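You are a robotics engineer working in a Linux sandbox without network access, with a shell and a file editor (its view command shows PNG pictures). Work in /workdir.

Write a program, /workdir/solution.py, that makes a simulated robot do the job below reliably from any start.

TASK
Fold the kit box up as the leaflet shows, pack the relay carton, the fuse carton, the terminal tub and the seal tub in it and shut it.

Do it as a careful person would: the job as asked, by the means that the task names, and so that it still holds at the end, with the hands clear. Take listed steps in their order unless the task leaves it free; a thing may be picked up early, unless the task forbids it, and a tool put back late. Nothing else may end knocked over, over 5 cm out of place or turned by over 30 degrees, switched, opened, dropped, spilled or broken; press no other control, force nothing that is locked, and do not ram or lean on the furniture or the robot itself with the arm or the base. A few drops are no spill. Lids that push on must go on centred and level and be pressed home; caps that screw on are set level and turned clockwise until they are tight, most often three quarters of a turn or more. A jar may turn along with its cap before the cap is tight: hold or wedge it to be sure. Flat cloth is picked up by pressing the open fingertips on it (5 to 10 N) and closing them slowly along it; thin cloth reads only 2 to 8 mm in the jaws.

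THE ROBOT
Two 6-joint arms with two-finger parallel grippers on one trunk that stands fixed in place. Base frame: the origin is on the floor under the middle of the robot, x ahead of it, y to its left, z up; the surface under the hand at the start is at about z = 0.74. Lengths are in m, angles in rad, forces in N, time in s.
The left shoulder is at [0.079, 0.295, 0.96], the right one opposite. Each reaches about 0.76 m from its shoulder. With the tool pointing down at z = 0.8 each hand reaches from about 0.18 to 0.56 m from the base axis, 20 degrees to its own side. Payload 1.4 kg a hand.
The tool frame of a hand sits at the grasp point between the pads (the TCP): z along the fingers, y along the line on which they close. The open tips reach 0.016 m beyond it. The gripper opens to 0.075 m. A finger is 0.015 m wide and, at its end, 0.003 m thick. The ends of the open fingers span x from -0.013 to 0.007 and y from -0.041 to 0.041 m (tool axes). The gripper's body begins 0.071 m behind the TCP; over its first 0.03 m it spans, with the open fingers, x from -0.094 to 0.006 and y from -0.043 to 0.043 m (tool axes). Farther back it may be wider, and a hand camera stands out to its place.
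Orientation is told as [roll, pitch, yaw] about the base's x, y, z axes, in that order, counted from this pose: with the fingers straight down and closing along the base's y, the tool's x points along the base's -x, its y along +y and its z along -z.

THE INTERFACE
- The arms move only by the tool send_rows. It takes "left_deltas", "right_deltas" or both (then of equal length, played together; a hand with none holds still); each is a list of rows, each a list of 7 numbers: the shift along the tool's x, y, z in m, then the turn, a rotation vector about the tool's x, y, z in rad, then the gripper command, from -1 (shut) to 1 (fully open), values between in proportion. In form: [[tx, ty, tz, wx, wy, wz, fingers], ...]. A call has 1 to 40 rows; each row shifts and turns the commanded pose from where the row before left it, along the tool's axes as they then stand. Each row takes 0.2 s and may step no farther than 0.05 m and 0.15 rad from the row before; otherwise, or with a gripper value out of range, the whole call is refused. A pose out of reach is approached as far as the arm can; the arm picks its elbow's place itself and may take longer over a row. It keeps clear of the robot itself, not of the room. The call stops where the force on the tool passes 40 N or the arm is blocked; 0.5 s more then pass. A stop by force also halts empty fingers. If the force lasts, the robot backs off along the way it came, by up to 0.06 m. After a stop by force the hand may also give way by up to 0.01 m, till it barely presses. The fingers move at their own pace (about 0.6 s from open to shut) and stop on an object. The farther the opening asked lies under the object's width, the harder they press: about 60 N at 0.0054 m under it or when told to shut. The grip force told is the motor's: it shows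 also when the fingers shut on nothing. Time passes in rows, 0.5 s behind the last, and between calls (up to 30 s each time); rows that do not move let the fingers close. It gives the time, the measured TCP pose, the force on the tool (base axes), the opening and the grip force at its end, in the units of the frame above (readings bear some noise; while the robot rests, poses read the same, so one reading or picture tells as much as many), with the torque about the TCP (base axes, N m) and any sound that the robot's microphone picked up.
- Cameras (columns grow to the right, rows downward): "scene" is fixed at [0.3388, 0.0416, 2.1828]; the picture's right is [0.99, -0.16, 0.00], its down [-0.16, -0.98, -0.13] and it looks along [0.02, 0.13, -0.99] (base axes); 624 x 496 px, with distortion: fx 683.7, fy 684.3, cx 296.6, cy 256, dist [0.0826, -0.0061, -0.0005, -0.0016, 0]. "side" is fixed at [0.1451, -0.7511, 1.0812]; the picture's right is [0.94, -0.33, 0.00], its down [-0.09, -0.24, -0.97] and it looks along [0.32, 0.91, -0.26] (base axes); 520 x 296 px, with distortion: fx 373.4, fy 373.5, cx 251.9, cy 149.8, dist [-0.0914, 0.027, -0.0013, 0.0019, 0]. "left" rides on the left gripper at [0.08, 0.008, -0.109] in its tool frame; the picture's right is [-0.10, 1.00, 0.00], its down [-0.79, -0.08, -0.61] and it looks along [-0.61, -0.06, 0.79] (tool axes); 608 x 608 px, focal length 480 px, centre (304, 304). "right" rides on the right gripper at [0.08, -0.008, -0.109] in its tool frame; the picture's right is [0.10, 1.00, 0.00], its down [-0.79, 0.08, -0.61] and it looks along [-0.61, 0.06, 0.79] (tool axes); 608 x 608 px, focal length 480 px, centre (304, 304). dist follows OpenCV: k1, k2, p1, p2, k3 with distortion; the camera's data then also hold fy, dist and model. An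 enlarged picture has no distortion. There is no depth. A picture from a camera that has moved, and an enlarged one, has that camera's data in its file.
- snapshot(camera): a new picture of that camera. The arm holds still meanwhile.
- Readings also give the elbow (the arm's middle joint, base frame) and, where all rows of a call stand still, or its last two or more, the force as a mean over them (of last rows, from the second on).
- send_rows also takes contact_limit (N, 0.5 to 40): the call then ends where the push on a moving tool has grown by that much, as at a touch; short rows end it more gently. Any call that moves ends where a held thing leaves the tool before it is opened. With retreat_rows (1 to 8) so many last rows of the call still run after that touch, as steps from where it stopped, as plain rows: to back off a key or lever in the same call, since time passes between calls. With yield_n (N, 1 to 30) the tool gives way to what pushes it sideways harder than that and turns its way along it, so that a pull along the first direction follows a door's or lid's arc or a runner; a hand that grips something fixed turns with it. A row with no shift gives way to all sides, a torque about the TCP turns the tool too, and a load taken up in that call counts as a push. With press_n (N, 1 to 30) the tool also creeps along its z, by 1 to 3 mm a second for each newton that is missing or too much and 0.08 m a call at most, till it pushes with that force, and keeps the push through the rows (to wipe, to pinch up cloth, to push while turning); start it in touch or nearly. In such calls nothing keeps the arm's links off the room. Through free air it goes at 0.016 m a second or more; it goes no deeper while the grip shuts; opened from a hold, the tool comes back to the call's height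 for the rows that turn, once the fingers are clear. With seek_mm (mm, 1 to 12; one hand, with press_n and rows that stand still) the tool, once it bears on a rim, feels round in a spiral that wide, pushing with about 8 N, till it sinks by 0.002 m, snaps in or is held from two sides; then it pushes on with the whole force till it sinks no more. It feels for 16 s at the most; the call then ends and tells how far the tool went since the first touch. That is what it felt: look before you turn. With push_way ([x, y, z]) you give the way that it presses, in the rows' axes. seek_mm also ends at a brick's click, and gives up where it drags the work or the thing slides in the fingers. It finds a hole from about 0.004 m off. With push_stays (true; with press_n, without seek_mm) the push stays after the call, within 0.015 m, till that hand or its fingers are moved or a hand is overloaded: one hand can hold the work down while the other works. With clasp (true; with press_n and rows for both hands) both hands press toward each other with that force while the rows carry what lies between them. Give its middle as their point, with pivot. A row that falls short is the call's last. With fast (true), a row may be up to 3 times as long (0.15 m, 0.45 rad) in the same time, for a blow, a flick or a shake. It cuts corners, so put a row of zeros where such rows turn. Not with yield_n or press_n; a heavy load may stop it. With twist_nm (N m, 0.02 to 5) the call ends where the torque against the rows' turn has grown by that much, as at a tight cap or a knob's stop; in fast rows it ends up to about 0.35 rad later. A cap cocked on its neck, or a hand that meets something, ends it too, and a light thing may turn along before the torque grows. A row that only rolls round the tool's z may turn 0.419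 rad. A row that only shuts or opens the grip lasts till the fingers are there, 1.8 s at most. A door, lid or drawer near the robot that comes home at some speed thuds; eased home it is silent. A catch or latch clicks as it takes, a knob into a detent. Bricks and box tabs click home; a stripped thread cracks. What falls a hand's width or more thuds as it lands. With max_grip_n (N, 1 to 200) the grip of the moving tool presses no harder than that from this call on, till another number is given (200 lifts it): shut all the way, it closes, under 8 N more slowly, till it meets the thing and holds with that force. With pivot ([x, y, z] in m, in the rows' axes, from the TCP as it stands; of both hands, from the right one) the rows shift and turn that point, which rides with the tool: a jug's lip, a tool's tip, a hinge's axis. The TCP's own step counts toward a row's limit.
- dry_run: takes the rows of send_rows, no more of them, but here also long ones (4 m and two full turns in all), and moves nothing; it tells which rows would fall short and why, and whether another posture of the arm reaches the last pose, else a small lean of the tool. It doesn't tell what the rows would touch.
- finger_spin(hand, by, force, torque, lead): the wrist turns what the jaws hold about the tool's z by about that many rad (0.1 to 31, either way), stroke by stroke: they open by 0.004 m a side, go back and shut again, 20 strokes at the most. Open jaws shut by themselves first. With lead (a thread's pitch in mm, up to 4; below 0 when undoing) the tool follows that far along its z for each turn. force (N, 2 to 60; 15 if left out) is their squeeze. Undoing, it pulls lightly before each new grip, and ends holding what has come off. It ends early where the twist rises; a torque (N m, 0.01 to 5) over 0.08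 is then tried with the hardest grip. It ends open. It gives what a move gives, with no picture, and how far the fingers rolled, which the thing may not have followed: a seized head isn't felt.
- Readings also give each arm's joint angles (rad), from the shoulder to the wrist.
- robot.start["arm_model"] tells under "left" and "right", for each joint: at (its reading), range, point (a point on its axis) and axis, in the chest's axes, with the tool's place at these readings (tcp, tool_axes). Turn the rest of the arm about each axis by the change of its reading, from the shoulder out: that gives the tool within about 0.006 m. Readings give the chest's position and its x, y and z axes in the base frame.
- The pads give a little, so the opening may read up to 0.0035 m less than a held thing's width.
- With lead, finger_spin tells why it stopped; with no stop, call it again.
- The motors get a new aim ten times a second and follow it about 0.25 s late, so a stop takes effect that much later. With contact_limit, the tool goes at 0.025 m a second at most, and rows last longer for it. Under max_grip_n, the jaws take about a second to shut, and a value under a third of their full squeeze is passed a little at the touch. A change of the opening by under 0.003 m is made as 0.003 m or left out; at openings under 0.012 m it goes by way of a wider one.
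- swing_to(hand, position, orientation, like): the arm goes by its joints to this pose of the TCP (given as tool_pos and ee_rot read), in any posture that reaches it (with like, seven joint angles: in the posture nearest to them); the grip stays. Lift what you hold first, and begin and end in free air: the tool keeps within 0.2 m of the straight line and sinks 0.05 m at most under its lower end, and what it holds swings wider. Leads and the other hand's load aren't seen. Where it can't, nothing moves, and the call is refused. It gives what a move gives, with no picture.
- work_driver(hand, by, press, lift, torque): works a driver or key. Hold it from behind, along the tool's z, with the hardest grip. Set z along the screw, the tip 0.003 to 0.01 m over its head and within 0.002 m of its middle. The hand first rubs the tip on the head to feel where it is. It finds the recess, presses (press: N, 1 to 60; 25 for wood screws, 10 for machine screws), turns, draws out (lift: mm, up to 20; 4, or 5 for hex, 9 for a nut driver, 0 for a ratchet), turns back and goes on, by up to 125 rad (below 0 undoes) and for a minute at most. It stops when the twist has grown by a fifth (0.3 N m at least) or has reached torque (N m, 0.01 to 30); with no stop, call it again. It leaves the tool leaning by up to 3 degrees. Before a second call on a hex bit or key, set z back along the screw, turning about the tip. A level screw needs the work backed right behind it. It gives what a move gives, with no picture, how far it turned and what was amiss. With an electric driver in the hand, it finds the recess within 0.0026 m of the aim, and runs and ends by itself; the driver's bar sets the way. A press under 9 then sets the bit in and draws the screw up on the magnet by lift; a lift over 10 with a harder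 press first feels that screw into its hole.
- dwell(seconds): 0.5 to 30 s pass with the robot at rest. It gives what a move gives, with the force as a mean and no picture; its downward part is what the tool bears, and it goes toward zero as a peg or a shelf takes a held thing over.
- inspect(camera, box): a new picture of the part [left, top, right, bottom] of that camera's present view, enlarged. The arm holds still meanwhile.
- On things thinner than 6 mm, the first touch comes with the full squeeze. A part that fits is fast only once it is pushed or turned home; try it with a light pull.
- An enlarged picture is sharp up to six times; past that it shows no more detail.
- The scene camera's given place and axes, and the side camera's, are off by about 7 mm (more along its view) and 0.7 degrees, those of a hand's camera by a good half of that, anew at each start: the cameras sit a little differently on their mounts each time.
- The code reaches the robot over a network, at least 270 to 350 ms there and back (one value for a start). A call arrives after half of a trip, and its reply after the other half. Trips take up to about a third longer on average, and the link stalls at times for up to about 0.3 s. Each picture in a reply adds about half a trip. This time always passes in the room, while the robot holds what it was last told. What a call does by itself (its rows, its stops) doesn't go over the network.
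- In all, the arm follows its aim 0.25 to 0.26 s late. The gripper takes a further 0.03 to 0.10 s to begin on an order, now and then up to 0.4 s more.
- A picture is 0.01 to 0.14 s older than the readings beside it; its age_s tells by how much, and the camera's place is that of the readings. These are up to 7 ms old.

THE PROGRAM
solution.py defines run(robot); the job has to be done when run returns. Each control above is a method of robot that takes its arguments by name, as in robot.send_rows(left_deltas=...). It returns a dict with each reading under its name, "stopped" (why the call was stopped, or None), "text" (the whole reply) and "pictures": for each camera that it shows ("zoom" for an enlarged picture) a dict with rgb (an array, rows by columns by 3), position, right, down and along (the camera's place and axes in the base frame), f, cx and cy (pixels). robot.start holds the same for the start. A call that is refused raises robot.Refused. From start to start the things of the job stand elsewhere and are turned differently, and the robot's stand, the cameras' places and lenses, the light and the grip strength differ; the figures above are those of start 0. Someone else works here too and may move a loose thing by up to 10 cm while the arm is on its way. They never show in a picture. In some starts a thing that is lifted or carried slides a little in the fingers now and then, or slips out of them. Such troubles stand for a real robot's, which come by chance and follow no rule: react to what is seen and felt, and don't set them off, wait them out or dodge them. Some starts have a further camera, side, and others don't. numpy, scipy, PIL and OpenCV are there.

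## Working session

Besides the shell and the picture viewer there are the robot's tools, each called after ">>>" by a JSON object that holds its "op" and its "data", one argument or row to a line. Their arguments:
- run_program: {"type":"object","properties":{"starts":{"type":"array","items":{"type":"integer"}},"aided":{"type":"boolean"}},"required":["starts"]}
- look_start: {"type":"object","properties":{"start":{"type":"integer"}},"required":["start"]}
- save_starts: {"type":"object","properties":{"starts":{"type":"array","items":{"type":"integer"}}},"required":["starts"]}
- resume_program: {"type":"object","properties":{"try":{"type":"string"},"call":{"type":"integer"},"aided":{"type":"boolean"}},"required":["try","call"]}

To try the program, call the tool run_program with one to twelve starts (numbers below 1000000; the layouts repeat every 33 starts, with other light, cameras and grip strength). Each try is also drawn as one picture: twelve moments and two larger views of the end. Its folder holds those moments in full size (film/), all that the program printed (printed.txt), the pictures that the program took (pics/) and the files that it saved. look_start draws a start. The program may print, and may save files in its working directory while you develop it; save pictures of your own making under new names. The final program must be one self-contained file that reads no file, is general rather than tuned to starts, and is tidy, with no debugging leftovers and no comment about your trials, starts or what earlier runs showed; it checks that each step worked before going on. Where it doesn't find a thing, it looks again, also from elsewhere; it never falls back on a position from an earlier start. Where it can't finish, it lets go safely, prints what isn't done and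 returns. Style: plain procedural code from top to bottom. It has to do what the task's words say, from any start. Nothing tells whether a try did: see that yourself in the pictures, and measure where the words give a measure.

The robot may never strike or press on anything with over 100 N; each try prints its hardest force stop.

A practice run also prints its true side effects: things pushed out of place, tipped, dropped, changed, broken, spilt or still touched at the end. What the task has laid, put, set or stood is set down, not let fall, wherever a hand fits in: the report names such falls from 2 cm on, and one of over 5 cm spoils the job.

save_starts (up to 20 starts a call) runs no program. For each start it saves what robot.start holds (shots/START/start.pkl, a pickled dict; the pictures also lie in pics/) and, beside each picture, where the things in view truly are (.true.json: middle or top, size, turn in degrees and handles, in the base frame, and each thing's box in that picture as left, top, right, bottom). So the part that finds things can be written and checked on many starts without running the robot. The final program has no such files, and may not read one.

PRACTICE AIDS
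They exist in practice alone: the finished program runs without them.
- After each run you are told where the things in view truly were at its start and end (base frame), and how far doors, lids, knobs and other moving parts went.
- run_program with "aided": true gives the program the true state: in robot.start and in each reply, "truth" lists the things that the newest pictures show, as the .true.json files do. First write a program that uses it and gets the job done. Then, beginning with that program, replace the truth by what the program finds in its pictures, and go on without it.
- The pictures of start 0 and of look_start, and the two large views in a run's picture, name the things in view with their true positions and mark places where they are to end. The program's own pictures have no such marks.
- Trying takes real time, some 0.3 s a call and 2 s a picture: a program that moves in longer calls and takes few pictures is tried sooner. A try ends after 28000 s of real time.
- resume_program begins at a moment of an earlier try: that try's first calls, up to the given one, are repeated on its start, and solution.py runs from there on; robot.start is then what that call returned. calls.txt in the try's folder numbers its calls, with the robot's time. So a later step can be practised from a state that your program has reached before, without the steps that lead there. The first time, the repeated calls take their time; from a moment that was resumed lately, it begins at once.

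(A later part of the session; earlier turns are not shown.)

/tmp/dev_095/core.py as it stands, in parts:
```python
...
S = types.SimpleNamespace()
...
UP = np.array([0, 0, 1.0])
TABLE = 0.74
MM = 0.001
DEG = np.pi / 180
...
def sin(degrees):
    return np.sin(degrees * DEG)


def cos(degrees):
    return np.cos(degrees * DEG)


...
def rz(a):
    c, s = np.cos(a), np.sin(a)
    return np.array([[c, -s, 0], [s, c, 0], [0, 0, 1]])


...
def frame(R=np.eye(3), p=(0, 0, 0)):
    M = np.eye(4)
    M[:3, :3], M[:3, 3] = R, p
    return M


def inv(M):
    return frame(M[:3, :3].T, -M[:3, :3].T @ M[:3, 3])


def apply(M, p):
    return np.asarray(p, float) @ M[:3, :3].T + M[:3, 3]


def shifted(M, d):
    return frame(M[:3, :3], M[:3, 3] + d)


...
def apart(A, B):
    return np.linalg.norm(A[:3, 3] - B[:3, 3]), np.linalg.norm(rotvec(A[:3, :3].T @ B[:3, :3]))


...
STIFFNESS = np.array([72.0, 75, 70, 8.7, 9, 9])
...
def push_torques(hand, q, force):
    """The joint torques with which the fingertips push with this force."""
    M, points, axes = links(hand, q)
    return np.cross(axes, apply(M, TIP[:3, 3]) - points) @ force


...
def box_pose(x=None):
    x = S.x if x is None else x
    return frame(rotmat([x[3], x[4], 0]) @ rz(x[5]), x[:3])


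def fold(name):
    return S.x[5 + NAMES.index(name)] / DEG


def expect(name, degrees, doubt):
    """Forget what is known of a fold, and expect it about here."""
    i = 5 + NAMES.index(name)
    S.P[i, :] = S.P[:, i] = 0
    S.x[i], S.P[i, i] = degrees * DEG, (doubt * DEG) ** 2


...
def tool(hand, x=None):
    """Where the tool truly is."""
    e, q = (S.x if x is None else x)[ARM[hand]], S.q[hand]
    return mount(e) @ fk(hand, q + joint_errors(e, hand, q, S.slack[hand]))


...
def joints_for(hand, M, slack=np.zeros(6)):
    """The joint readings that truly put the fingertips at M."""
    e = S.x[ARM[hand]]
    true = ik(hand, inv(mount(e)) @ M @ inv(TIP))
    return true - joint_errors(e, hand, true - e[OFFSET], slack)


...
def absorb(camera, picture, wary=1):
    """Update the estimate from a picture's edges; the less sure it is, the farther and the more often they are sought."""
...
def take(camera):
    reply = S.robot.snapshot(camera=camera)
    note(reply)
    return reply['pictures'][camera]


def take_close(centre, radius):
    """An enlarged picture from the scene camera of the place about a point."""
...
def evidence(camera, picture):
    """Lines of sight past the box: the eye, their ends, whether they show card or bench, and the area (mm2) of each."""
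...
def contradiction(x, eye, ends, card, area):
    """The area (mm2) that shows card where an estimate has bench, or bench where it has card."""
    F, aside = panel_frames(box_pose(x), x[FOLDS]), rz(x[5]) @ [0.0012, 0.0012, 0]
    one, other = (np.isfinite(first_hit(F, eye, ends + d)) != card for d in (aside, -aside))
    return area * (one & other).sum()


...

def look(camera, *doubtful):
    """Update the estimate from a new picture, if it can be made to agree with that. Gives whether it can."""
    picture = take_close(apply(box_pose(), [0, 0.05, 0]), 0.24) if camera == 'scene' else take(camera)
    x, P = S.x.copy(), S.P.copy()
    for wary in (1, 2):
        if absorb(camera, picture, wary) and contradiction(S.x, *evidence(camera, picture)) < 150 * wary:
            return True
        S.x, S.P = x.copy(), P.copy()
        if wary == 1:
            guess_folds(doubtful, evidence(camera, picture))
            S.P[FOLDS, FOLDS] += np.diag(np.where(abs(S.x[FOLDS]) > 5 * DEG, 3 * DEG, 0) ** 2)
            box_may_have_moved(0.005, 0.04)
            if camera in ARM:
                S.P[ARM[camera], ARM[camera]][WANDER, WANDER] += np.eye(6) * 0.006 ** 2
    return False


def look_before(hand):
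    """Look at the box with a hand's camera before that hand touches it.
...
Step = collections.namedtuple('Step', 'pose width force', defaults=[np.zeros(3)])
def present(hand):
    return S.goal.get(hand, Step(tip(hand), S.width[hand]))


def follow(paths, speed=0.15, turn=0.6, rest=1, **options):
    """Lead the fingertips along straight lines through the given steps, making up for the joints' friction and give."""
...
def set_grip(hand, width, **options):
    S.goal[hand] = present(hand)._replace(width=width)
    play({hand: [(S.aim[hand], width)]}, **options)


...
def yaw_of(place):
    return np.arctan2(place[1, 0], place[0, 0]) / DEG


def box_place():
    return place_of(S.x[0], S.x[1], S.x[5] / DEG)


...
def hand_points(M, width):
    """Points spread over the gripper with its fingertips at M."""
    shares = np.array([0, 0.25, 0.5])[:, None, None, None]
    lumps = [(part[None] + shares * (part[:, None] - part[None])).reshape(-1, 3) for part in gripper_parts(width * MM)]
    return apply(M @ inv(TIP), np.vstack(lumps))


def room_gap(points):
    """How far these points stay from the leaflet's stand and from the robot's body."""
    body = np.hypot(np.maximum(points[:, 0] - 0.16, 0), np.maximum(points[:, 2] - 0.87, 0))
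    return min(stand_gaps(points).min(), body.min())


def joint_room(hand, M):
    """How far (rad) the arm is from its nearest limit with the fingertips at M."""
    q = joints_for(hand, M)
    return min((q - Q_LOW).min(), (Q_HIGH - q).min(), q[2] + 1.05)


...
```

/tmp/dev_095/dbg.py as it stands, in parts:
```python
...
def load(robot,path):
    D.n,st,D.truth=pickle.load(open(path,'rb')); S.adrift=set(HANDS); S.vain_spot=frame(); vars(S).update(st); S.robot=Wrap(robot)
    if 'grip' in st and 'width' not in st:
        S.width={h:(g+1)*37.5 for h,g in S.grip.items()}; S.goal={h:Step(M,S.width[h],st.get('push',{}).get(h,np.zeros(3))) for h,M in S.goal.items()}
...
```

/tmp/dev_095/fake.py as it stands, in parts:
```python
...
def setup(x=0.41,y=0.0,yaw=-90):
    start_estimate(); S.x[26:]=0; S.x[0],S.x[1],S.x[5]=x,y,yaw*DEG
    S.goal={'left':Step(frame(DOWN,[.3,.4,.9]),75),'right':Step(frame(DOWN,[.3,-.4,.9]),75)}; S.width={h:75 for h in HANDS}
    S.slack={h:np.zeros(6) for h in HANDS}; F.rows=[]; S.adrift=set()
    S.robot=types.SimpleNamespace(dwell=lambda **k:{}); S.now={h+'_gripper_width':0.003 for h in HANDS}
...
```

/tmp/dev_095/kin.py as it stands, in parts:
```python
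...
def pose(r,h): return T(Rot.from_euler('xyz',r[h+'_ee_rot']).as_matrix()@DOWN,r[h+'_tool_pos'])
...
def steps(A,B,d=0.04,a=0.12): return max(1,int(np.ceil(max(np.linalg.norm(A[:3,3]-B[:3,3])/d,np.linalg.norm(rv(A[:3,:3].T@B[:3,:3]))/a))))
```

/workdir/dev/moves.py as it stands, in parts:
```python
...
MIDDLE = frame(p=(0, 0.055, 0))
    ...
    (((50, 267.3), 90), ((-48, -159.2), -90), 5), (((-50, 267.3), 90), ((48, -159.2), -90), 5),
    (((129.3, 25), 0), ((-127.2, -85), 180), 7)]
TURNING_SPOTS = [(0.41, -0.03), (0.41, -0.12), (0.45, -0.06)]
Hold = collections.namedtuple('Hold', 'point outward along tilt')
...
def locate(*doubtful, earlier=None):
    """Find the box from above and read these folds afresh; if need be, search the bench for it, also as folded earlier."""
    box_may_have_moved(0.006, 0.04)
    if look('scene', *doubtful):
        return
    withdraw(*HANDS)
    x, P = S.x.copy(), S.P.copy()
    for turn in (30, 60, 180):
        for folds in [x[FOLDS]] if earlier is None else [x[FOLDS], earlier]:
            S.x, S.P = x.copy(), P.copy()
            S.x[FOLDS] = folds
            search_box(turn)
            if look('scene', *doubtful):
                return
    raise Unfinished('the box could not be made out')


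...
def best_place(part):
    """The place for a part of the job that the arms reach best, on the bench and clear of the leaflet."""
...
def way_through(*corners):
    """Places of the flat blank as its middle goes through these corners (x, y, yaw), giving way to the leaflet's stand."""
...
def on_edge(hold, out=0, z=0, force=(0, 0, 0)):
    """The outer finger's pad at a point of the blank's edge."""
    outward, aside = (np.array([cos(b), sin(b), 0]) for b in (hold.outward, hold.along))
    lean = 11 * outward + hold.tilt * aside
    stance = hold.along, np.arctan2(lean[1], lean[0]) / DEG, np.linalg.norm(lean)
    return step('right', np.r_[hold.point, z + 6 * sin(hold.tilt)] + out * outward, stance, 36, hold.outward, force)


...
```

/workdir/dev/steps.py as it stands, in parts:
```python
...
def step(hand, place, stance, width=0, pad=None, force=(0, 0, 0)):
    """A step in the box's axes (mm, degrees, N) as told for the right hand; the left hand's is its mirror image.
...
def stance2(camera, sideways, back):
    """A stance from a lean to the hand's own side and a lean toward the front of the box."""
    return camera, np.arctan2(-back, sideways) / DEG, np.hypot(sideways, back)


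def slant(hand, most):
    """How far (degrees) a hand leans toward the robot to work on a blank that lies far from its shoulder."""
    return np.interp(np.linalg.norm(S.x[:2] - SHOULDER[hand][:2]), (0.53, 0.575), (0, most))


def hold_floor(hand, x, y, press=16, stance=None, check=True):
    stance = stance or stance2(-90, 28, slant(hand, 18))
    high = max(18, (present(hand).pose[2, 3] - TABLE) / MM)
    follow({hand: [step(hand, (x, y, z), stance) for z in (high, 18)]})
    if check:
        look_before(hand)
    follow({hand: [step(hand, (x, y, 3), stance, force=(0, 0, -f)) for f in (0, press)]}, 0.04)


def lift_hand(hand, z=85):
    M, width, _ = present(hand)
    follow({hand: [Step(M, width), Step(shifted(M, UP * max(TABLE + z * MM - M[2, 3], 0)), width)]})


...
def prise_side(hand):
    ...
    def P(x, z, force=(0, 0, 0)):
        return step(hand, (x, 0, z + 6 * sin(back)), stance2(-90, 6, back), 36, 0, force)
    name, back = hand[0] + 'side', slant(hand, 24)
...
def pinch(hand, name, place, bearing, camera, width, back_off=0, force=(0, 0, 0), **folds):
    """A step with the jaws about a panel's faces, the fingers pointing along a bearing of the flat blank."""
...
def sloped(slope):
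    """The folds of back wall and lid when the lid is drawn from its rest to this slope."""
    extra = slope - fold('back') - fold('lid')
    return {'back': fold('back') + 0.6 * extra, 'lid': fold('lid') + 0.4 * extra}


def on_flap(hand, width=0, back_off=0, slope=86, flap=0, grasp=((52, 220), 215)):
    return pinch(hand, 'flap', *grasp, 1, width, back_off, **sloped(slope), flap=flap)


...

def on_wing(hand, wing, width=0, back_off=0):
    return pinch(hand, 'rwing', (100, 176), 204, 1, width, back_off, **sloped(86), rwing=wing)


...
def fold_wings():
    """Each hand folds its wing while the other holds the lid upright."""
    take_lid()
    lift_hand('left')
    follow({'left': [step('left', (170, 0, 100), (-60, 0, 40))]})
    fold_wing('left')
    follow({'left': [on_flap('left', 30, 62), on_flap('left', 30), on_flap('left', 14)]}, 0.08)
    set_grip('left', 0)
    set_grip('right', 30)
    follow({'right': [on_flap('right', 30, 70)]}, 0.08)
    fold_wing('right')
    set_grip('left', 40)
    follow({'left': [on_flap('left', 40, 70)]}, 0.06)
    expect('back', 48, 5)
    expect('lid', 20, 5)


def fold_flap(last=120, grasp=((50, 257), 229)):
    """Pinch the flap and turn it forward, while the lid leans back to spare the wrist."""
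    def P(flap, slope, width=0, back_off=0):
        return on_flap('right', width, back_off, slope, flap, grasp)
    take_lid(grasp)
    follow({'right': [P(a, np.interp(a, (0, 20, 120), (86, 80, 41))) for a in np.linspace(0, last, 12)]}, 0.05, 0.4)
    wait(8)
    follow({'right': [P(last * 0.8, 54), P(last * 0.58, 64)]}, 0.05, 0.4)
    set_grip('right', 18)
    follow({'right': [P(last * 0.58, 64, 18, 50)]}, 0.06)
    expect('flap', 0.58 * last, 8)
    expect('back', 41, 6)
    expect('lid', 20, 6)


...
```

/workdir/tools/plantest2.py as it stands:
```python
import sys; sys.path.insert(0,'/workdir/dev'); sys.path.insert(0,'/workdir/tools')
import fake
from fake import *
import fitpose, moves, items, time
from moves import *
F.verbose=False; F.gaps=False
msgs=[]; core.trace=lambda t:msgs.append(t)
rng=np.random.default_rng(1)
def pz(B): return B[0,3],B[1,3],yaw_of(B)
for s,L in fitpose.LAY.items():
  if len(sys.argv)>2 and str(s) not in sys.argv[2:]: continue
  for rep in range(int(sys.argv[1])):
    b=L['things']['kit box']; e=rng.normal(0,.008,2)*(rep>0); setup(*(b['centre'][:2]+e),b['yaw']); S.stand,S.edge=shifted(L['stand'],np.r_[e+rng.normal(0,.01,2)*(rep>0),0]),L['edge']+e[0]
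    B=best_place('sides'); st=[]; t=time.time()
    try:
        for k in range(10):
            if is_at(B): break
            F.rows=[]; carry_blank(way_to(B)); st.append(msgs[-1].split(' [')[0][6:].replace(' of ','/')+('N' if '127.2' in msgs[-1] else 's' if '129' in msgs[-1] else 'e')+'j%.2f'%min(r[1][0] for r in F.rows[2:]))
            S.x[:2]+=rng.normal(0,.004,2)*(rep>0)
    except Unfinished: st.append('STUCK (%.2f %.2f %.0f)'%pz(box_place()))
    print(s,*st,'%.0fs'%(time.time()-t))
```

```bash
cd /workdir; python - <<'E'
p='dev/steps.py'; s=open(p).read()
old=s[s.index('def hold_floor'):s.index('def lift_hand')]
new='''def bearable(hand, goal, most):
    """A step whose force makes no joint give by more than so many rad; from 0.25 on, the arm counts as blocked."""
    give = abs(push_torques(hand, joints_for(hand, goal.pose), goal.force) / STIFFNESS).max()
    return goal._replace(force=goal.force * most / max(give, most))


def hold_floor(hand, x, y, press=16, stance=None, check=True):
    stance = stance or stance2(-90, 28, slant(hand, 18))
    high = max(18, (present(hand).pose[2, 3] - TABLE) / MM)
    follow({hand: [step(hand, (x, y, z), stance) for z in (high, 18)]})
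    if check:
        look_before(hand)
    follow({hand: [bearable(hand, step(hand, (x, y, 3), stance, force=(0, 0, -f)), 0.205) for f in (0, press)]}, 0.04)


'''
s=s.replace(old,new)
old="        return step(hand, (x, 0, z + 6 * sin(back)), stance2(-90, 6, back), 36, 0, force)"
new="        return bearable(hand, step(hand, (x, 0, z + 6 * sin(back)), stance2(-90, 6, back), 36, 0, force), 0.25)"
assert old in s; s=s.replace(old,new)

old=s[s.index('def on_flap'):s.index('def on_wing')]
new='''def on_flap(hand, width=0, back_off=0, slope=86, flap=0, place=(52, 220), bearing=215):
    return pinch(hand, 'flap', place, bearing, 1, width, back_off, **sloped(slope), flap=flap)


def take_lid(upright=86):
    """Hold the box down, put the right hand's open jaws about the top of the leaning lid and draw it upright with them."""
    def P(slope, width, back_off=0):
        R = rz(-0.45 * (upright - slope) * DEG) @ on_flap('right', slope=upright).pose[:3, :3]
        return Step(frame(R, on_flap('right', slope=slope).pose[:3, 3] - back_off * MM * R[:, 2]), width)
    hold_floor('left', 34, -12, 18, stance2(20, 26, 14))
    leaning = fold('back') + fold('lid')
    follow({'right': [P(leaning - 2, 60, 55)]})
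    look_before('right')
    follow({'right': [P(leaning - 2, 60), P((leaning + upright) / 2, 44), P(upright, 16)]}, 0.07)
    for panel, degrees in sloped(upright).items():
        expect(panel, degrees, 2)


'''
s=s.replace(old,new)
s=s.replace("""    take_lid()
    lift_hand('left')""","""    take_lid()
    set_grip('right', 0)
    lift_hand('left')""")
old=s[s.index('def fold_flap'):s.index("    follow({'right': [P(a, np.interp(a, (0, 20, 120)")]
new='''def fold_flap(last=120):
    """Pinch the flap and turn it forward, while the lid leans back to spare the wrist."""
    def P(flap, slope, width=0, back_off=0):
        return on_flap('right', width, back_off, slope, flap, (50, 257), 229)
    take_lid()
    follow({'right': [P(0, 86, 16), P(0, 86, 14)]}, 0.06)
    set_grip('right', 0)
'''
s=s.replace(old,new)
open(p,'w').write(s)

p='dev/core.py'; s=open(p).read()
old=s[s.index('def look(camera'):s.index("        S.x, S.P = x.copy(), P.copy()\n        if wary == 1:")]
new='''def leapt(camera, before):
    """Whether the estimate has moved a hand farther than a calibrated hand can be off."""
    return S.calibrated.get(camera, False) and apart(tool(camera, before), tool(camera))[0] > 0.015


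def look(camera, *doubtful):
    """Update the estimate from a new picture, if it can be made to agree with that. Gives whether it can."""
    picture = take_close(apply(box_pose(), [0, 0.05, 0]), 0.24) if camera == 'scene' else take(camera)
    x, P = S.x.copy(), S.P.copy()
    for wary in (1, 2):
        if absorb(camera, picture, wary) and not leapt(camera, x) and contradiction(S.x, *evidence(camera, picture)) < 150 * wary:
            return True
'''
s=s.replace(old,new); open(p,'w').write(s)
p='dev/moves.py'; s=open(p).read()
s=s.replace("((-127.2, -85), 180), 7)]","((-127.2, -85), 180), 6)]"); open(p,'w').write(s)
E
cat > /tmp/c14b.py <<'E'
import sys; sys.path.insert(0,'/workdir/dev'); sys.path.insert(0,'/workdir/tools')
from fake import *
import fitpose, moves, pickle, glob
from moves import *
for f in sorted(glob.glob('/workdir/runs/096_start*/ck_look_round.pkl')):
    if int(f.split('start')[1][:3])%33!=14: continue
    setup(); st=pickle.load(open(f,'rb'))[1]; S.x,S.P,S.stand,S.edge=st['x'],st['P'],st['stand'],st['edge']
    B=best_place('sides'); print(f[14:26],S.x[:2]*1000,S.stand[:2,3]*1000,S.edge)
    A,Bc=((*(M @ MIDDLE)[:2, 3], yaw_of(M)) for M in (box_place(), B))
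    way=way_through(A,Bc)
    for hand,pts in (('left',[((-127.2,-85),180),((-127.2,-93),180)]),('right',[((129.3,25),0),((129.3,35),0)])):
      for point,outward in pts:
        along = min((outward - 90, outward + 90), key=lambda b: cos(b + yaw_of(way[0])))
        for tilt in ((14,28) if hand=='left' else (0,)):
            held=inv(box_place()) @ on_edge(Hold(point,outward,along,tilt)).pose
            print('  ',hand,point,tilt,' '.join('%.2f/%.0f'%(joint_room(hand, shifted(W @ held, 0.03 * UP)),1000*room_gap(hand_points(W @ held, 36))) for W in way))
E
python /tmp/c14b.py; sed -n 50,66p dev/dbg.py | cut -c1-200
```

```text
096_start146 [ 342. -178.] [415. -24.] 0.1935
   left (-127.2, -85) 14 0.93/13 0.99/15 1.03/25 1.07/36 1.09/30 1.08/16 1.05/5 1.01/0
   left (-127.2, -85) 28 1.22/25 1.16/37 1.12/40 1.10/20 1.06/3 1.01/0 0.96/0 0.92/0
   left (-127.2, -93) 14 0.95/10 1.01/19 1.06/30 1.09/39 1.11/23 1.07/9 1.03/0 0.99/0
   left (-127.2, -93) 28 1.18/30 1.12/43 1.08/33 1.06/13 1.05/0 1.00/0 0.95/0 0.90/0
   right (129.3, 25) 0 0.54/18 0.63/27 0.72/37 0.81/50 0.91/65 0.97/82 0.91/100 0.85/120
   right (129.3, 35) 0 0.58/25 0.66/34 0.76/46 0.85/59 0.95/74 0.95/91 0.89/110 0.83/130
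096_start179 [ 345. -181.] [419. -25.] 0.1965
   left (-127.2, -85) 14 0.93/15 0.99/17 1.04/27 1.07/38 1.10/31 1.08/17 1.05/5 1.01/0
   left (-127.2, -85) 28 1.22/26 1.16/39 1.11/42 1.09/22 1.06/4 1.01/0 0.96/0 0.92/0
   left (-127.2, -93) 14 0.95/13 1.01/21 1.06/33 1.09/41 1.11/24 1.07/9 1.03/0 0.99/0
   left (-127.2, -93) 28 1.18/31 1.12/45 1.08/35 1.05/15 1.05/0 1.00/0 0.95/0 0.90/0
   right (129.3, 25) 0 0.54/21 0.62/29 0.71/40 0.80/52 0.89/67 0.98/83 0.92/101 0.86/120
   right (129.3, 35) 0 0.57/28 0.66/37 0.75/48 0.84/61 0.94/76 0.96/92 0.90/110 0.84/130
096_start278 [ 352. -189.] [424. -35.] 0.1995
   left (-127.2, -85) 14 0.93/13 0.99/15 1.04/26 1.08/38 1.11/35 1.08/19 1.04/6 1.00/0
   left (-127.2, -85) 28 1.22/24 1.15/37 1.10/48 1.07/27 1.06/8 1.01/0 0.96/0 0.91/0
   left (-127.2, -93) 14 0.95/10 1.01/19 1.06/32 1.10/45 1.11/27 1.07/11 1.03/0 0.99/0
   left (-127.2, -93) 28 1.18/29 1.11/44 1.06/41 1.03/20 1.02/0 0.99/0 0.94/0 0.89/0
   right (129.3, 25) 0 0.54/28 0.62/35 0.70/45 0.79/56 0.88/69 0.97/85 0.93/102 0.87/120
   right (129.3, 35) 0 0.58/35 0.66/43 0.74/53 0.83/65 0.92/79 0.97/94 0.91/111 0.85/130
core.take=take=keep(_take); core.take_close=take_close=keep(_close)
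def look_(camera,*a):
    os.makedirs('ov',exist_ok=True); t0={h:inbox(h)[:3,3] for h in HANDS}; t=time.process_time(); S.last_fit=(0,0,0)
    ok=_look(camera,*a); ta=tang(); p=D.pic; t=time.process_time()-t
    st=pickle.loads(D.before); st['now']={k:v for k,v in S.now.items() if k!='pictures'}
    pickle.dump((camera,p,a,{},st,dict(D.seen)),open('ov/%03d.pkl'%D.n,'wb'))
    log('look',camera,ok,'fit %.2f n%d r%.0f'%S.last_fit,'c%.0f'%contradiction(S.x,*evidence(camera,p)),*[(inbox(h)[:3,3]-t0[h])*1000 for h in HANDS if h==camera],'box',S.x[:2]*1000,'%.1f'%(S.x[5]/DEG
    cv2.imwrite('ov/%03d.jpg'%D.n,overlay(camera,p)); return ok
core.look=look=look_
_note=core.note
def note_(r):
    _note(r)
    if 'left_tool_pos' in r:
        with open('lag.pkl','ab') as f: pickle.dump((D.n,dict(S.aim),dict(S.q),{k:v for k,v in r.items() if k.startswith(('left_','right_','clock'))}),f)
core.note=note=note_
def save(name):
    pickle.dump((D.n,state(),D.truth),open('ck_%s.pkl'%name,'wb')); log('CHECKPOINT',name,'call',D.n,'clock',S.now['clock'],'real %.0f'%(time.time()-D.t0))
```

```bash
cd /workdir; sed -i 's/(((129.3, 25), 0), ((-127.2, -85), 180), 6)/(((129.3, 38), 0), ((-127.2, -85), 180), 6)/' dev/moves.py; python tools/plantest2.py 6 14; python tools/scan14.py 14 0 | grep -A2 -E "flap|wings"; python tools/build.py /tmp/chk.py && python tools/unused.py /tmp/chk.py
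```

```text
14 4/8Nj0.57 5/5sj0.71 0s
14 4/8Nj0.58 5/5sj0.71 0s
14 STUCK (0.35 -0.18 -135) 0s
14 8/8sj0.39 2/2sj0.73 0s
14 5/8Nj0.57 4/4sj0.71 0s
14 4/8Nj0.56 5/5sj0.71 0s
== wings
14 [328. -48. -88.] j | stand | body | blank 0
0 [385.   0. -92.] j | stand | body | blank 68
== flap
14 [ 365. -143.  -93.] j | stand | body | blank 0
0 [385.   0. -92.] j | stand | body | blank 68
2199 lines
unused ['run']
twice []
undefined set()
longest 140
```

>>> {"op": "run_program", "data": {
  "starts": [146,179,278,231,250,256],
  "aided": true
}}

```text
start 146: the program ran to its end; ended at 97 s after 56 calls; force stops 0; side effects: none; picture: runs/097_start146/film.png
truly, at the start (base frame, m): kit box middle [0.354, -0.181, 0.741], turned -135.0 degrees; relay carton middle [0.291, 0.042, 0.755], turned -63.0 degrees; kit box inside top [0.355, -0.182, 0.743], turned -135.0 degrees; fuse carton middle [0.31, 0.263, 0.75], turned 76.0 degrees; terminal tub middle [0.287, -0.4, 0.753], turned 173.0 degrees; seal tub middle [0.253, -0.337, 0.751], turned -109.0 degrees; kit box right side middle [0.278, -0.258, 0.741], turned to 0.0 degrees (shut 90.0, open 0.0); kit box right back ear middle [0.341, -0.319, 0.741], turned to 0.0 degrees (shut 90.0, open 0.0); kit box right front ear middle [0.214, -0.194, 0.741], turned to -0.0 degrees (shut 90.0, open 0.0); kit box back wall middle [0.417, -0.243, 0.741], turned to -0.0 degrees (shut 90.0, open 0.0); kit box right lid wing middle [0.409, -0.372, 0.741], turned to 0.0 degrees (shut 90.0, open 0.0); kit box front wall middle [0.291, -0.119, 0.741], turned to -0.0 degrees (shut 90.0, open 0.0); leaflet middle [0.558, 0.169, 0.873], turned -99.0 degrees; kit box wall top middle [0.273, -0.101, 0.741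], turned to -0.0 degrees (shut 90.0, open 0.0); kit box inner wall middle [0.256, -0.084, 0.741], turned to 0.0 degrees (shut 90.0, open 0.0); kit box lid middle [0.476, -0.301, 0.741], turned to -0.0 degrees (shut 90.0, open 0.0)
truly, at the end (base frame, m): kit box middle [0.354, -0.181, 0.741], turned -135.0 degrees; relay carton middle [0.291, 0.042, 0.755], turned -63.0 degrees; kit box inside top [0.355, -0.182, 0.743], turned -135.0 degrees; fuse carton middle [0.31, 0.263, 0.75], turned 76.0 degrees; terminal tub middle [0.287, -0.4, 0.753], turned 173.0 degrees; seal tub middle [0.253, -0.337, 0.751], turned -109.0 degrees; kit box right side middle [0.278, -0.258, 0.741], turned to 0.0 degrees (shut 90.0, open 0.0); kit box right front ear middle [0.214, -0.194, 0.741], turned to -0.0 degrees (shut 90.0, open 0.0); kit box right back ear middle [0.341, -0.319, 0.741], turned to 0.0 degrees (shut 90.0, open 0.0); kit box right lid wing middle [0.409, -0.372, 0.741], turned to 0.0 degrees (shut 90.0, open 0.0); kit box front wall middle [0.291, -0.119, 0.741], turned to -0.0 degrees (shut 90.0, open 0.0); kit box back wall middle [0.417, -0.243, 0.741], turned to -0.0 degrees (shut 90.0, open 0.0); kit box wall top middle [0.273, -0.101, 0.741], turned to -0.0 degrees (shut 90.0, open 0.0); kit box inner wall middle [0.256, -0.084, 0.741], turned to 0.0 degrees (shut 90.0, open 0.0); kit box lid middle [0.476, -0.301, 0.741], turned to -0.0 degrees (shut 90.0, open 0.0); kit box left side middle [0.43, -0.104, 0.741], turned to 0.0 degrees (shut 90.0, open 0.0)
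truly, parts that move: kit box right side turns from 90 (shut) to 0 (open) degrees: 0 at the start, 0 to 0 on the way, 0 at the end; kit box right back ear turns from 90 (shut) to 0 (open) degrees: 0 at the start, 0 to 0 on the way, 0 at the end; kit box right front ear turns from 90 (shut) to 0 (open) degrees: -0 at the start, -0 to -0 on the way, -0 at the end; kit box back wall turns from 90 (shut) to 0 (open) degrees: -0 at the start, -0 to -0 on the way, -0 at the end; kit box right lid wing turns from 90 (shut) to 0 (open) degrees: 0 at the start, 0 to 0 on the way, 0 at the end; kit box front wall turns from 90 (shut) to 0 (open) degrees: -0 at the start, -0 to -0 on the way, -0 at the end; kit box wall top turns from 90 (shut) to 0 (open) degrees: -0 at the start, -0 to -0 on the way, -0 at the end; kit box inner wall turns from 90 (shut) to 0 (open) degrees: 0 at the start, 0 to 0 on the way, 0 at the end
UNFINISHED there is no room for the seal tub

start 179: the program ran to its end; ended at 500 s after 249 calls; force stops 0; side effects: none; picture: runs/097_start179/film.png
truly, at the start (base frame, m): kit box middle [0.354, -0.181, 0.741], turned -135.0 degrees; relay carton middle [0.291, 0.042, 0.755], turned -63.0 degrees; kit box inside top [0.355, -0.182, 0.743], turned -135.0 degrees; fuse carton middle [0.31, 0.263, 0.75], turned 76.0 degrees; terminal tub middle [0.287, -0.4, 0.753], turned 173.0 degrees; seal tub middle [0.253, -0.337, 0.751], turned -109.0 degrees; kit box right side middle [0.278, -0.258, 0.741], turned to 0.0 degrees (shut 90.0, open 0.0); kit box right back ear middle [0.341, -0.319, 0.741], turned to 0.0 degrees (shut 90.0, open 0.0); kit box inner wall middle [0.256, -0.084, 0.741], turned to 0.0 degrees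 (shut 90.0, open 0.0); kit box left front ear middle [0.365, -0.04, 0.741], turned to -0.0 degrees (shut 90.0, open 0.0); kit box wall top middle [0.273, -0.101, 0.741], turned to -0.0 degrees (shut 90.0, open 0.0); kit box front wall middle [0.291, -0.119, 0.741], turned to -0.0 degrees (shut 90.0, open 0.0); kit box right front ear middle [0.214, -0.194, 0.741], turned to -0.0 degrees (shut 90.0, open 0.0); kit box right lid wing middle [0.409, -0.372, 0.741], turned to 0.0 degrees (shut 90.0, open 0.0); kit box back wall middle [0.417, -0.243, 0.741], turned to -0.0 degrees (shut 90.0, open 0.0); kit box left side middle [0.43, -0.104, 0.741], turned to 0.0 degrees (shut 90.0, open 0.0)
truly, at the end (base frame, m): kit box middle [0.374, -0.21, 0.742], turned -93.0 degrees; relay carton middle [0.401, 0.345, 0.755], turned 9.0 degrees; kit box inside top [0.375, -0.21, 0.743], turned -93.0 degrees; fuse carton middle [0.31, 0.263, 0.75], turned 76.0 degrees; seal tub middle [0.311, -0.587, 0.751], turned 136.0 degrees; kit box right front ear middle [0.277, -0.312, 0.742], turned to 0.1 degrees (shut 90.0, open 0.0); kit box inner wall middle [0.236, -0.201, 0.742], turned to 0.0 degrees (shut 90.0, open 0.0); kit box wall top middle [0.261, -0.203, 0.742], turned to 0.0 degrees (shut 90.0, open 0.0); kit box front wall middle [0.285, -0.204, 0.742], turned to 0.0 degrees (shut 90.0, open 0.0); kit box right side middle [0.367, -0.318, 0.742], turned to 0.1 degrees (shut 90.0, open 0.0); kit box left front ear middle [0.29, -0.096, 0.742], turned to 0.1 degrees (shut 90.0, open 0.0); kit box right back ear middle [0.455, -0.322, 0.742], turned to 0.0 degrees (shut 90.0, open 0.0); kit box left side middle [0.38, -0.102, 0.742], turned to 0.1 degrees (shut 90.0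, open 0.0); kit box back wall middle [0.462, -0.215, 0.742], turned to -0.0 degrees (shut 90.0, open 0.0); kit box left back ear middle [0.467, -0.107, 0.742], turned to 0.4 degrees (shut 90.0, open 0.0); kit box right lid wing middle [0.541, -0.318, 0.742], turned to 0.0 degrees (shut 90.0, open 0.0)
truly, parts that move: kit box right side turns from 90 (shut) to 0 (open) degrees: 0 at the start, -0.1 to 0.1 on the way, 0.1 at the end; kit box right back ear turns from 90 (shut) to 0 (open) degrees: 0 at the start, 0 to 0 on the way, 0 at the end; kit box inner wall turns from 90 (shut) to 0 (open) degrees: 0 at the start, 0 to 0 on the way, 0 at the end; kit box left front ear turns from 90 (shut) to 0 (open) degrees: -0 at the start, -0 to 1 on the way, 0.1 at the end; kit box wall top turns from 90 (shut) to 0 (open) degrees: -0 at the start, -0 to -0 on the way, 0 at the end; kit box front wall turns from 90 (shut) to 0 (open) degrees: -0 at the start, -0 to -0 on the way, 0 at the end; kit box right front ear turns from 90 (shut) to 0 (open) degrees: -0 at the start, -0 to 0.1 on the way, 0.1 at the end; kit box right lid wing turns from 90 (shut) to 0 (open) degrees: 0 at the start, 0 to 0 on the way, 0 at the end
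UNFINISHED raising the right wall did not work

start 278: the program ran to its end; ended at 390 s after 219 calls; force stops 0; side effects: none; picture: runs/097_start278/film.png
truly, at the start (base frame, m): kit box middle [0.354, -0.181, 0.741], turned -135.0 degrees; relay carton middle [0.291, 0.042, 0.755], turned -63.0 degrees; kit box inside top [0.355, -0.182, 0.743], turned -135.0 degrees; fuse carton middle [0.31, 0.263, 0.75], turned 76.0 degrees; terminal tub middle [0.287, -0.4, 0.753], turned 173.0 degrees; seal tub middle [0.253, -0.337, 0.751], turned -109.0 degrees; kit box right back ear middle [0.341, -0.319, 0.741], turned to 0.0 degrees (shut 90.0, open 0.0); kit box inner wall middle [0.256, -0.084, 0.741], turned to 0.0 degrees (shut 90.0, open 0.0); kit box right lid wing middle [0.409, -0.373, 0.741], turned to 0.0 degrees (shut 90.0, open 0.0); kit box wall top middle [0.273, -0.101, 0.741], turned to -0.0 degrees (shut 90.0, open 0.0); kit box left front ear middle [0.365, -0.04, 0.741], turned to -0.0 degrees (shut 90.0, open 0.0); kit box front wall middle [0.291, -0.119, 0.741], turned to -0.0 degrees (shut 90.0, open 0.0); kit box right side middle [0.278, -0.258, 0.741], turned to 0.0 degrees (shut 90.0, open 0.0); kit box back wall middle [0.417, -0.243, 0.741], turned to -0.0 degrees (shut 90.0, open 0.0); kit box lid middle [0.476, -0.301, 0.741], turned to -0.0 degrees (shut 90.0, open 0.0); kit box left side middle [0.43, -0.104, 0.741], turned to 0.0 degrees (shut 90.0, open 0.0)
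truly, at the end (base frame, m): kit box middle [0.364, -0.202, 0.742], turned -93.0 degrees; relay carton middle [0.39, 0.32, 0.755], turned 2.0 degrees; kit box inside top [0.366, -0.202, 0.743], turned -93.0 degrees; fuse carton middle [0.31, 0.263, 0.75], turned 76.0 degrees; terminal tub middle [0.268, -0.629, 0.753], turned -160.0 degrees; seal tub middle [0.285, -0.557, 0.751], turned 111.0 degrees; kit box right front ear middle [0.268, -0.305, 0.742], turned to 0.2 degrees (shut 90.0, open 0.0); kit box inner wall middle [0.226, -0.194, 0.742], turned to 0.0 degrees (shut 90.0, open 0.0); kit box wall top middle [0.251, -0.196, 0.742], turned to 0.0 degrees (shut 90.0, open 0.0); kit box front wall middle [0.276, -0.197, 0.742], turned to 0.0 degrees (shut 90.0, open 0.0); kit box right side middle [0.358, -0.31, 0.742], turned to 0.1 degrees (shut 90.0, open 0.0); kit box left front ear middle [0.28, -0.089, 0.742], turned to 0.1 degrees (shut 90.0, open 0.0); kit box right back ear middle [0.445, -0.314, 0.742], turned to 0.1 degrees (shut 90.0, open 0.0); kit box left side middle [0.37, -0.094, 0.742], turned to 0.1 degrees (shut 90.0, open 0.0); kit box back wall middle [0.452, -0.207, 0.742], turned to -0.0 degrees (shut 90.0, open 0.0); kit box left back ear middle [0.457, -0.099, 0.742], turned to 0.3 degrees (shut 90.0, open 0.0)
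truly, parts that move: kit box right back ear turns from 90 (shut) to 0 (open) degrees: 0 at the start, 0 to 0.1 on the way, 0.1 at the end; kit box inner wall turns from 90 (shut) to 0 (open) degrees: 0 at the start, 0 to 0 on the way, 0 at the end; kit box right lid wing turns from 90 (shut) to 0 (open) degrees: 0 at the start, 0 to 0 on the way, 0 at the end; kit box wall top turns from 90 (shut) to 0 (open) degrees: -0 at the start, -0 to -0 on the way, 0 at the end; kit box left front ear turns from 90 (shut) to 0 (open) degrees: -0 at the start, -0.3 to 0.1 on the way, 0.1 at the end; kit box front wall turns from 90 (shut) to 0 (open) degrees: -0 at the start, -0 to -0 on the way, 0 at the end; kit box right side turns from 90 (shut) to 0 (open) degrees: 0 at the start, -0.1 to 0.1 on the way, 0.1 at the end; kit box back wall turns from 90 (shut) to 0 (open) degrees: -0 at the start, -0.3 to -0 on the way, -0 at the end
UNFINISHED raising the right wall did not work

start 231: the program ran to its end; ended at 1223 s after 508 calls; force stops 0; side effects: none; picture: runs/097_start231/film.png
truly, at the start (base frame, m): kit box middle [0.438, 0.017, 0.741], turned -58.0 degrees; relay carton middle [0.48, 0.281, 0.755], turned 88.0 degrees; kit box inside top [0.44, 0.018, 0.743], turned -58.0 degrees; fuse carton middle [0.291, 0.241, 0.75], turned 20.0 degrees; terminal tub middle [0.332, -0.215, 0.753], turned -144.0 degrees; seal tub middle [0.605, -0.096, 0.751], turned 133.0 degrees; kit box left side middle [0.382, 0.109, 0.741], turned to 0.0 degrees (shut 90.0, open 0.0); kit box left back ear middle [0.456, 0.155, 0.741], turned to 0.0 degrees (shut 90.0, open 0.0); kit box left front ear middle [0.305, 0.062, 0.741], turned to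 -0.0 degrees (shut 90.0, open 0.0); kit box inner wall middle [0.321, -0.055, 0.741], turned to 0.0 degrees (shut 90.0, open 0.0); kit box left lid wing middle [0.535, 0.192, 0.741], turned to 0.0 degrees (shut 90.0, open 0.0); kit box back wall middle [0.514, 0.063, 0.741], turned to -0.0 degrees (shut 90.0, open 0.0); kit box wall top middle [0.342, -0.042, 0.741], turned to -0.0 degrees (shut 90.0, open 0.0); kit box front wall middle [0.363, -0.029, 0.741], turned to -0.0 degrees (shut 90.0, open 0.0); kit box lid middle [0.584, 0.107, 0.741], turned to -0.0 degrees (shut 90.0, open 0.0); kit box right front ear middle [0.418, -0.122, 0.741], turned to -0.0 degrees (shut 90.0, open 0.0)
truly, at the end (base frame, m): kit box middle [0.374, 0.01, 0.741], turned -90.0 degrees; relay carton middle [0.396, 0.05, 0.758], turned 90.0 degrees; kit box inside top [0.376, 0.01, 0.743], turned -90.0 degrees; fuse carton middle [0.349, 0.048, 0.753], turned -91.0 degrees; terminal tub middle [0.394, -0.037, 0.756], turned 106.0 degrees; seal tub middle [0.35, -0.011, 0.754], turned -46.0 degrees; kit box left front ear middle [0.311, 0.07, 0.763], turned to 89.5 degrees (shut 90.0, open 0.0); kit box left side middle [0.375, 0.096, 0.763], turned to 89.1 degrees (shut 90.0, open 0.0); kit box left lid wing middle [0.379, 0.089, 0.768], turned to 97.5 degrees (shut 90.0, open 0.0); kit box right front ear middle [0.31, -0.05, 0.763], turned to 89.5 degrees (shut 90.0, open 0.0); kit box right side middle [0.374, -0.077, 0.763], turned to 89.1 degrees (shut 90.0, open 0.0); kit box right lid wing middle [0.378, -0.071, 0.768], turned to 94.6 degrees (shut 90.0, open 0.0); kit box wall top middle [0.311, 0.01, 0.785], turned to 79.4 degrees (shut 90.0, open 0.0); kit box front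 wall middle [0.308, 0.01, 0.763], turned to 89.4 degrees (shut 90.0, open 0.0); kit box inner wall middle [0.315, 0.01, 0.765], turned to 99.5 degrees (shut 90.0, open 0.0); kit box lid flap middle [0.319, 0.01, 0.767], turned to 86.5 degrees (shut 90.0, open 0.0)
truly, parts that move: kit box left side turns from 90 (shut) to 0 (open) degrees: 0 at the start, 0 to 143.6 on the way, 89.1 at the end; kit box left back ear turns from 90 (shut) to 0 (open) degrees: 0 at the start, -21.4 to 157.4 on the way, 89.5 at the end; kit box left front ear turns from 90 (shut) to 0 (open) degrees: -0 at the start, -21.5 to 138.8 on the way, 89.5 at the end; kit box inner wall turns from 90 (shut) to 0 (open) degrees: 0 at the start, 0 to 109.9 on the way, 99.5 at the end; kit box left lid wing turns from 90 (shut) to 0 (open) degrees: 0 at the start, 0 to 166 on the way, 97.5 at the end; kit box back wall turns from 90 (shut) to 0 (open) degrees: -0 at the start, -0.4 to 90.6 on the way, 87.1 at the end; kit box wall top turns from 90 (shut) to 0 (open) degrees: -0 at the start, -0 to 97.6 on the way, 79.4 at the end; kit box front wall turns from 90 (shut) to 0 (open) degrees: -0 at the start, -0 to 92.8 on the way, 89.4 at the end
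done  | rside=89 lside=89 rfe=90 lfe=90 front=89 top=79 inner=100 rwing=95 lwing=98 flap=86 (374 10 741 y-90 t0)

start 250: the program ran to its end; ended at 1195 s after 503 calls; force stops 0; side effects: none; picture: runs/097_start250/film.png
truly, at the start (base frame, m): kit box middle [0.405, -0.037, 0.741], turned -110.0 degrees; relay carton middle [0.34, 0.198, 0.755], turned 150.0 degrees; kit box inside top [0.407, -0.038, 0.743], turned -110.0 degrees; fuse carton middle [0.485, 0.197, 0.75], turned 159.0 degrees; terminal tub middle [0.308, -0.235, 0.753], turned -166.0 degrees; seal tub middle [0.402, -0.244, 0.751], turned 77.0 degrees; kit box right side middle [0.368, -0.139, 0.741], turned to 0.0 degrees (shut 90.0, open 0.0); kit box left front ear middle [0.358, 0.095, 0.741], turned to -0.0 degrees (shut 90.0, open 0.0); kit box wall top middle [0.299, 0.002, 0.741], turned to -0.0 degrees (shut 90.0, open 0.0); kit box inner wall middle [0.276, 0.01, 0.741], turned to -0.0 degrees (shut 90.0, open 0.0); kit box right back ear middle [0.45, -0.169, 0.741], turned to 0.0 degrees (shut 90.0, open 0.0); kit box front wall middle [0.323, -0.007, 0.741], turned to -0.0 degrees (shut 90.0, open 0.0); kit box right front ear middle [0.283, -0.107, 0.741], turned to -0.0 degrees (shut 90.0, open 0.0); kit box left side middle [0.443, 0.064, 0.741], turned to 0.0 degrees (shut 90.0, open 0.0); kit box back wall middle [0.488, -0.068, 0.741], turned to -0.0 degrees (shut 90.0, open 0.0); kit box right lid wing middle [0.534, -0.19, 0.741], turned to 0.0 degrees (shut 90.0, open 0.0)
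truly, at the end (base frame, m): kit box middle [0.366, 0.008, 0.741], turned -89.0 degrees; relay carton middle [0.386, 0.047, 0.758], turned 91.0 degrees; kit box inside top [0.368, 0.008, 0.743], turned -89.0 degrees; fuse carton middle [0.339, 0.043, 0.753], turned 91.0 degrees; terminal tub middle [0.385, -0.038, 0.756], turned 76.0 degrees; seal tub middle [0.342, -0.015, 0.754], turned -8.0 degrees; kit box left front ear middle [0.301, 0.066, 0.763], turned to 89.5 degrees (shut 90.0, open 0.0); kit box left side middle [0.364, 0.094, 0.763], turned to 89.1 degrees (shut 90.0, open 0.0); kit box left lid wing middle [0.369, 0.088, 0.769], turned to 96.6 degrees (shut 90.0, open 0.0); kit box right front ear middle [0.304, -0.054, 0.763], turned to 89.5 degrees (shut 90.0, open 0.0); kit box right side middle [0.368, -0.079, 0.763], turned to 89.1 degrees (shut 90.0, open 0.0); kit box right lid wing middle [0.372, -0.073, 0.768], turned to 94.8 degrees (shut 90.0, open 0.0); kit box wall top middle [0.303, 0.006, 0.785], turned to 79.3 degrees (shut 90.0, open 0.0); kit box front wall middle [0.299, 0.006, 0.763], turned to 89.4 degrees (shut 90.0, open 0.0); kit box inner wall middle [0.306, 0.006, 0.765], turned to 99.6 degrees (shut 90.0, open 0.0); kit box lid flap middle [0.311, 0.006, 0.767], turned to 86.5 degrees (shut 90.0, open 0.0)
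truly, parts that move: kit box right side turns from 90 (shut) to 0 (open) degrees: 0 at the start, -0.1 to 144.9 on the way, 89.1 at the end; kit box left front ear turns from 90 (shut) to 0 (open) degrees: -0 at the start, -27.8 to 148.5 on the way, 89.5 at the end; kit box wall top turns from 90 (shut) to 0 (open) degrees: -0 at the start, -0 to 98.5 on the way, 79.3 at the end; kit box inner wall turns from 90 (shut) to 0 (open) degrees: -0 at the start, -0 to 111 on the way, 99.6 at the end; kit box right back ear turns from 90 (shut) to 0 (open) degrees: 0 at the start, -24.9 to 158.3 on the way, 89.6 at the end; kit box front wall turns from 90 (shut) to 0 (open) degrees: -0 at the start, -0 to 91.3 on the way, 89.4 at the end; kit box right front ear turns from 90 (shut) to 0 (open) degrees: -0 at the start, -24.9 to 144 on the way, 89.5 at the end; kit box left side turns from 90 (shut) to 0 (open) degrees: 0 at the start, 0 to 146 on the way, 89.1 at the end
done  | rside=89 lside=89 rfe=90 lfe=90 front=89 top=79 inner=100 rwing=95 lwing=97 flap=86 (366 8 741 y-89 t0)

start 256: the program ran to its end; ended at 1160 s after 499 calls; force stops 0; side effects: none; picture: runs/097_start256/film.png
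truly, at the start (base frame, m): kit box middle [0.471, 0.041, 0.741], turned -94.0 degrees; relay carton middle [0.504, 0.287, 0.755], turned 21.0 degrees; kit box inside top [0.473, 0.041, 0.743], turned -94.0 degrees; fuse carton middle [0.42, 0.232, 0.75], turned 161.0 degrees; terminal tub middle [0.626, -0.196, 0.753], turned 57.0 degrees; seal tub middle [0.54, -0.163, 0.751], turned 83.0 degrees; kit box left front ear middle [0.389, 0.156, 0.741], turned to -0.0 degrees (shut 90.0, open 0.0); kit box inner wall middle [0.334, 0.052, 0.741], turned to 0.0 degrees (shut 90.0, open 0.0); kit box wall top middle [0.358, 0.05, 0.741], turned to -0.0 degrees (shut 90.0, open 0.0); kit box front wall middle [0.383, 0.048, 0.741], turned to -0.0 degrees (shut 90.0, open 0.0); kit box left side middle [0.479, 0.149, 0.741], turned to 0.0 degrees (shut 90.0, open 0.0); kit box right front ear middle [0.373, -0.06, 0.741], turned to -0.0 degrees (shut 90.0, open 0.0); kit box left back ear middle [0.566, 0.142, 0.741], turned to 0.0 degrees (shut 90.0, open 0.0); kit box right side middle [0.463, -0.066, 0.741], turned to 0.0 degrees (shut 90.0, open 0.0); kit box back wall middle [0.559, 0.035, 0.741], turned to -0.0 degrees (shut 90.0, open 0.0); kit box right back ear middle [0.55, -0.073, 0.741], turned to 0.0 degrees (shut 90.0, open 0.0)
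truly, at the end (base frame, m): kit box middle [0.38, 0.01, 0.741], turned -91.0 degrees; relay carton middle [0.402, 0.048, 0.758], turned -91.0 degrees; kit box inside top [0.382, 0.01, 0.743], turned -91.0 degrees; fuse carton middle [0.355, 0.051, 0.753], turned 88.0 degrees; terminal tub middle [0.401, -0.034, 0.756], turned -126.0 degrees; seal tub middle [0.358, -0.007, 0.754], turned -13.0 degrees; kit box left front ear middle [0.318, 0.071, 0.763], turned to 89.5 degrees (shut 90.0, open 0.0); kit box left side middle [0.381, 0.097, 0.763], turned to 89.0 degrees (shut 90.0, open 0.0); kit box right front ear middle [0.316, -0.049, 0.763], turned to 89.5 degrees (shut 90.0, open 0.0); kit box left lid wing middle [0.386, 0.09, 0.769], turned to 96.9 degrees (shut 90.0, open 0.0); kit box right side middle [0.379, -0.077, 0.763], turned to 89.0 degrees (shut 90.0, open 0.0); kit box right lid wing middle [0.383, -0.07, 0.769], turned to 96.7 degrees (shut 90.0, open 0.0); kit box wall top middle [0.317, 0.011, 0.785], turned to 79.6 degrees (shut 90.0, open 0.0); kit box front wall middle [0.313, 0.011, 0.763], turned to 89.4 degrees (shut 90.0, open 0.0); kit box lid flap middle [0.325, 0.011, 0.768], turned to 86.9 degrees (shut 90.0, open 0.0); kit box inner wall middle [0.32, 0.011, 0.765], turned to 99.3 degrees (shut 90.0, open 0.0)
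truly, parts that move: kit box left front ear turns from 90 (shut) to 0 (open) degrees: -0 at the start, -27.9 to 145.3 on the way, 89.5 at the end; kit box inner wall turns from 90 (shut) to 0 (open) degrees: 0 at the start, 0 to 110.7 on the way, 99.3 at the end; kit box wall top turns from 90 (shut) to 0 (open) degrees: -0 at the start, -0 to 98.4 on the way, 79.6 at the end; kit box front wall turns from 90 (shut) to 0 (open) degrees: -0 at the start, -0 to 91.3 on the way, 89.4 at the end; kit box left side turns from 90 (shut) to 0 (open) degrees: 0 at the start, 0 to 146 on the way, 89 at the end; kit box right front ear turns from 90 (shut) to 0 (open) degrees: -0 at the start, -20.6 to 148.4 on the way, 89.5 at the end; kit box left back ear turns from 90 (shut) to 0 (open) degrees: 0 at the start, -27.9 to 157 on the way, 89.5 at the end; kit box right side turns from 90 (shut) to 0 (open) degrees: 0 at the start, 0 to 143.3 on the way, 89 at the end
done  | rside=89 lside=89 rfe=90 lfe=90 front=89 top=80 inner=99 rwing=97 lwing=97 flap=87 (380 10 741 y-91 t0)
```

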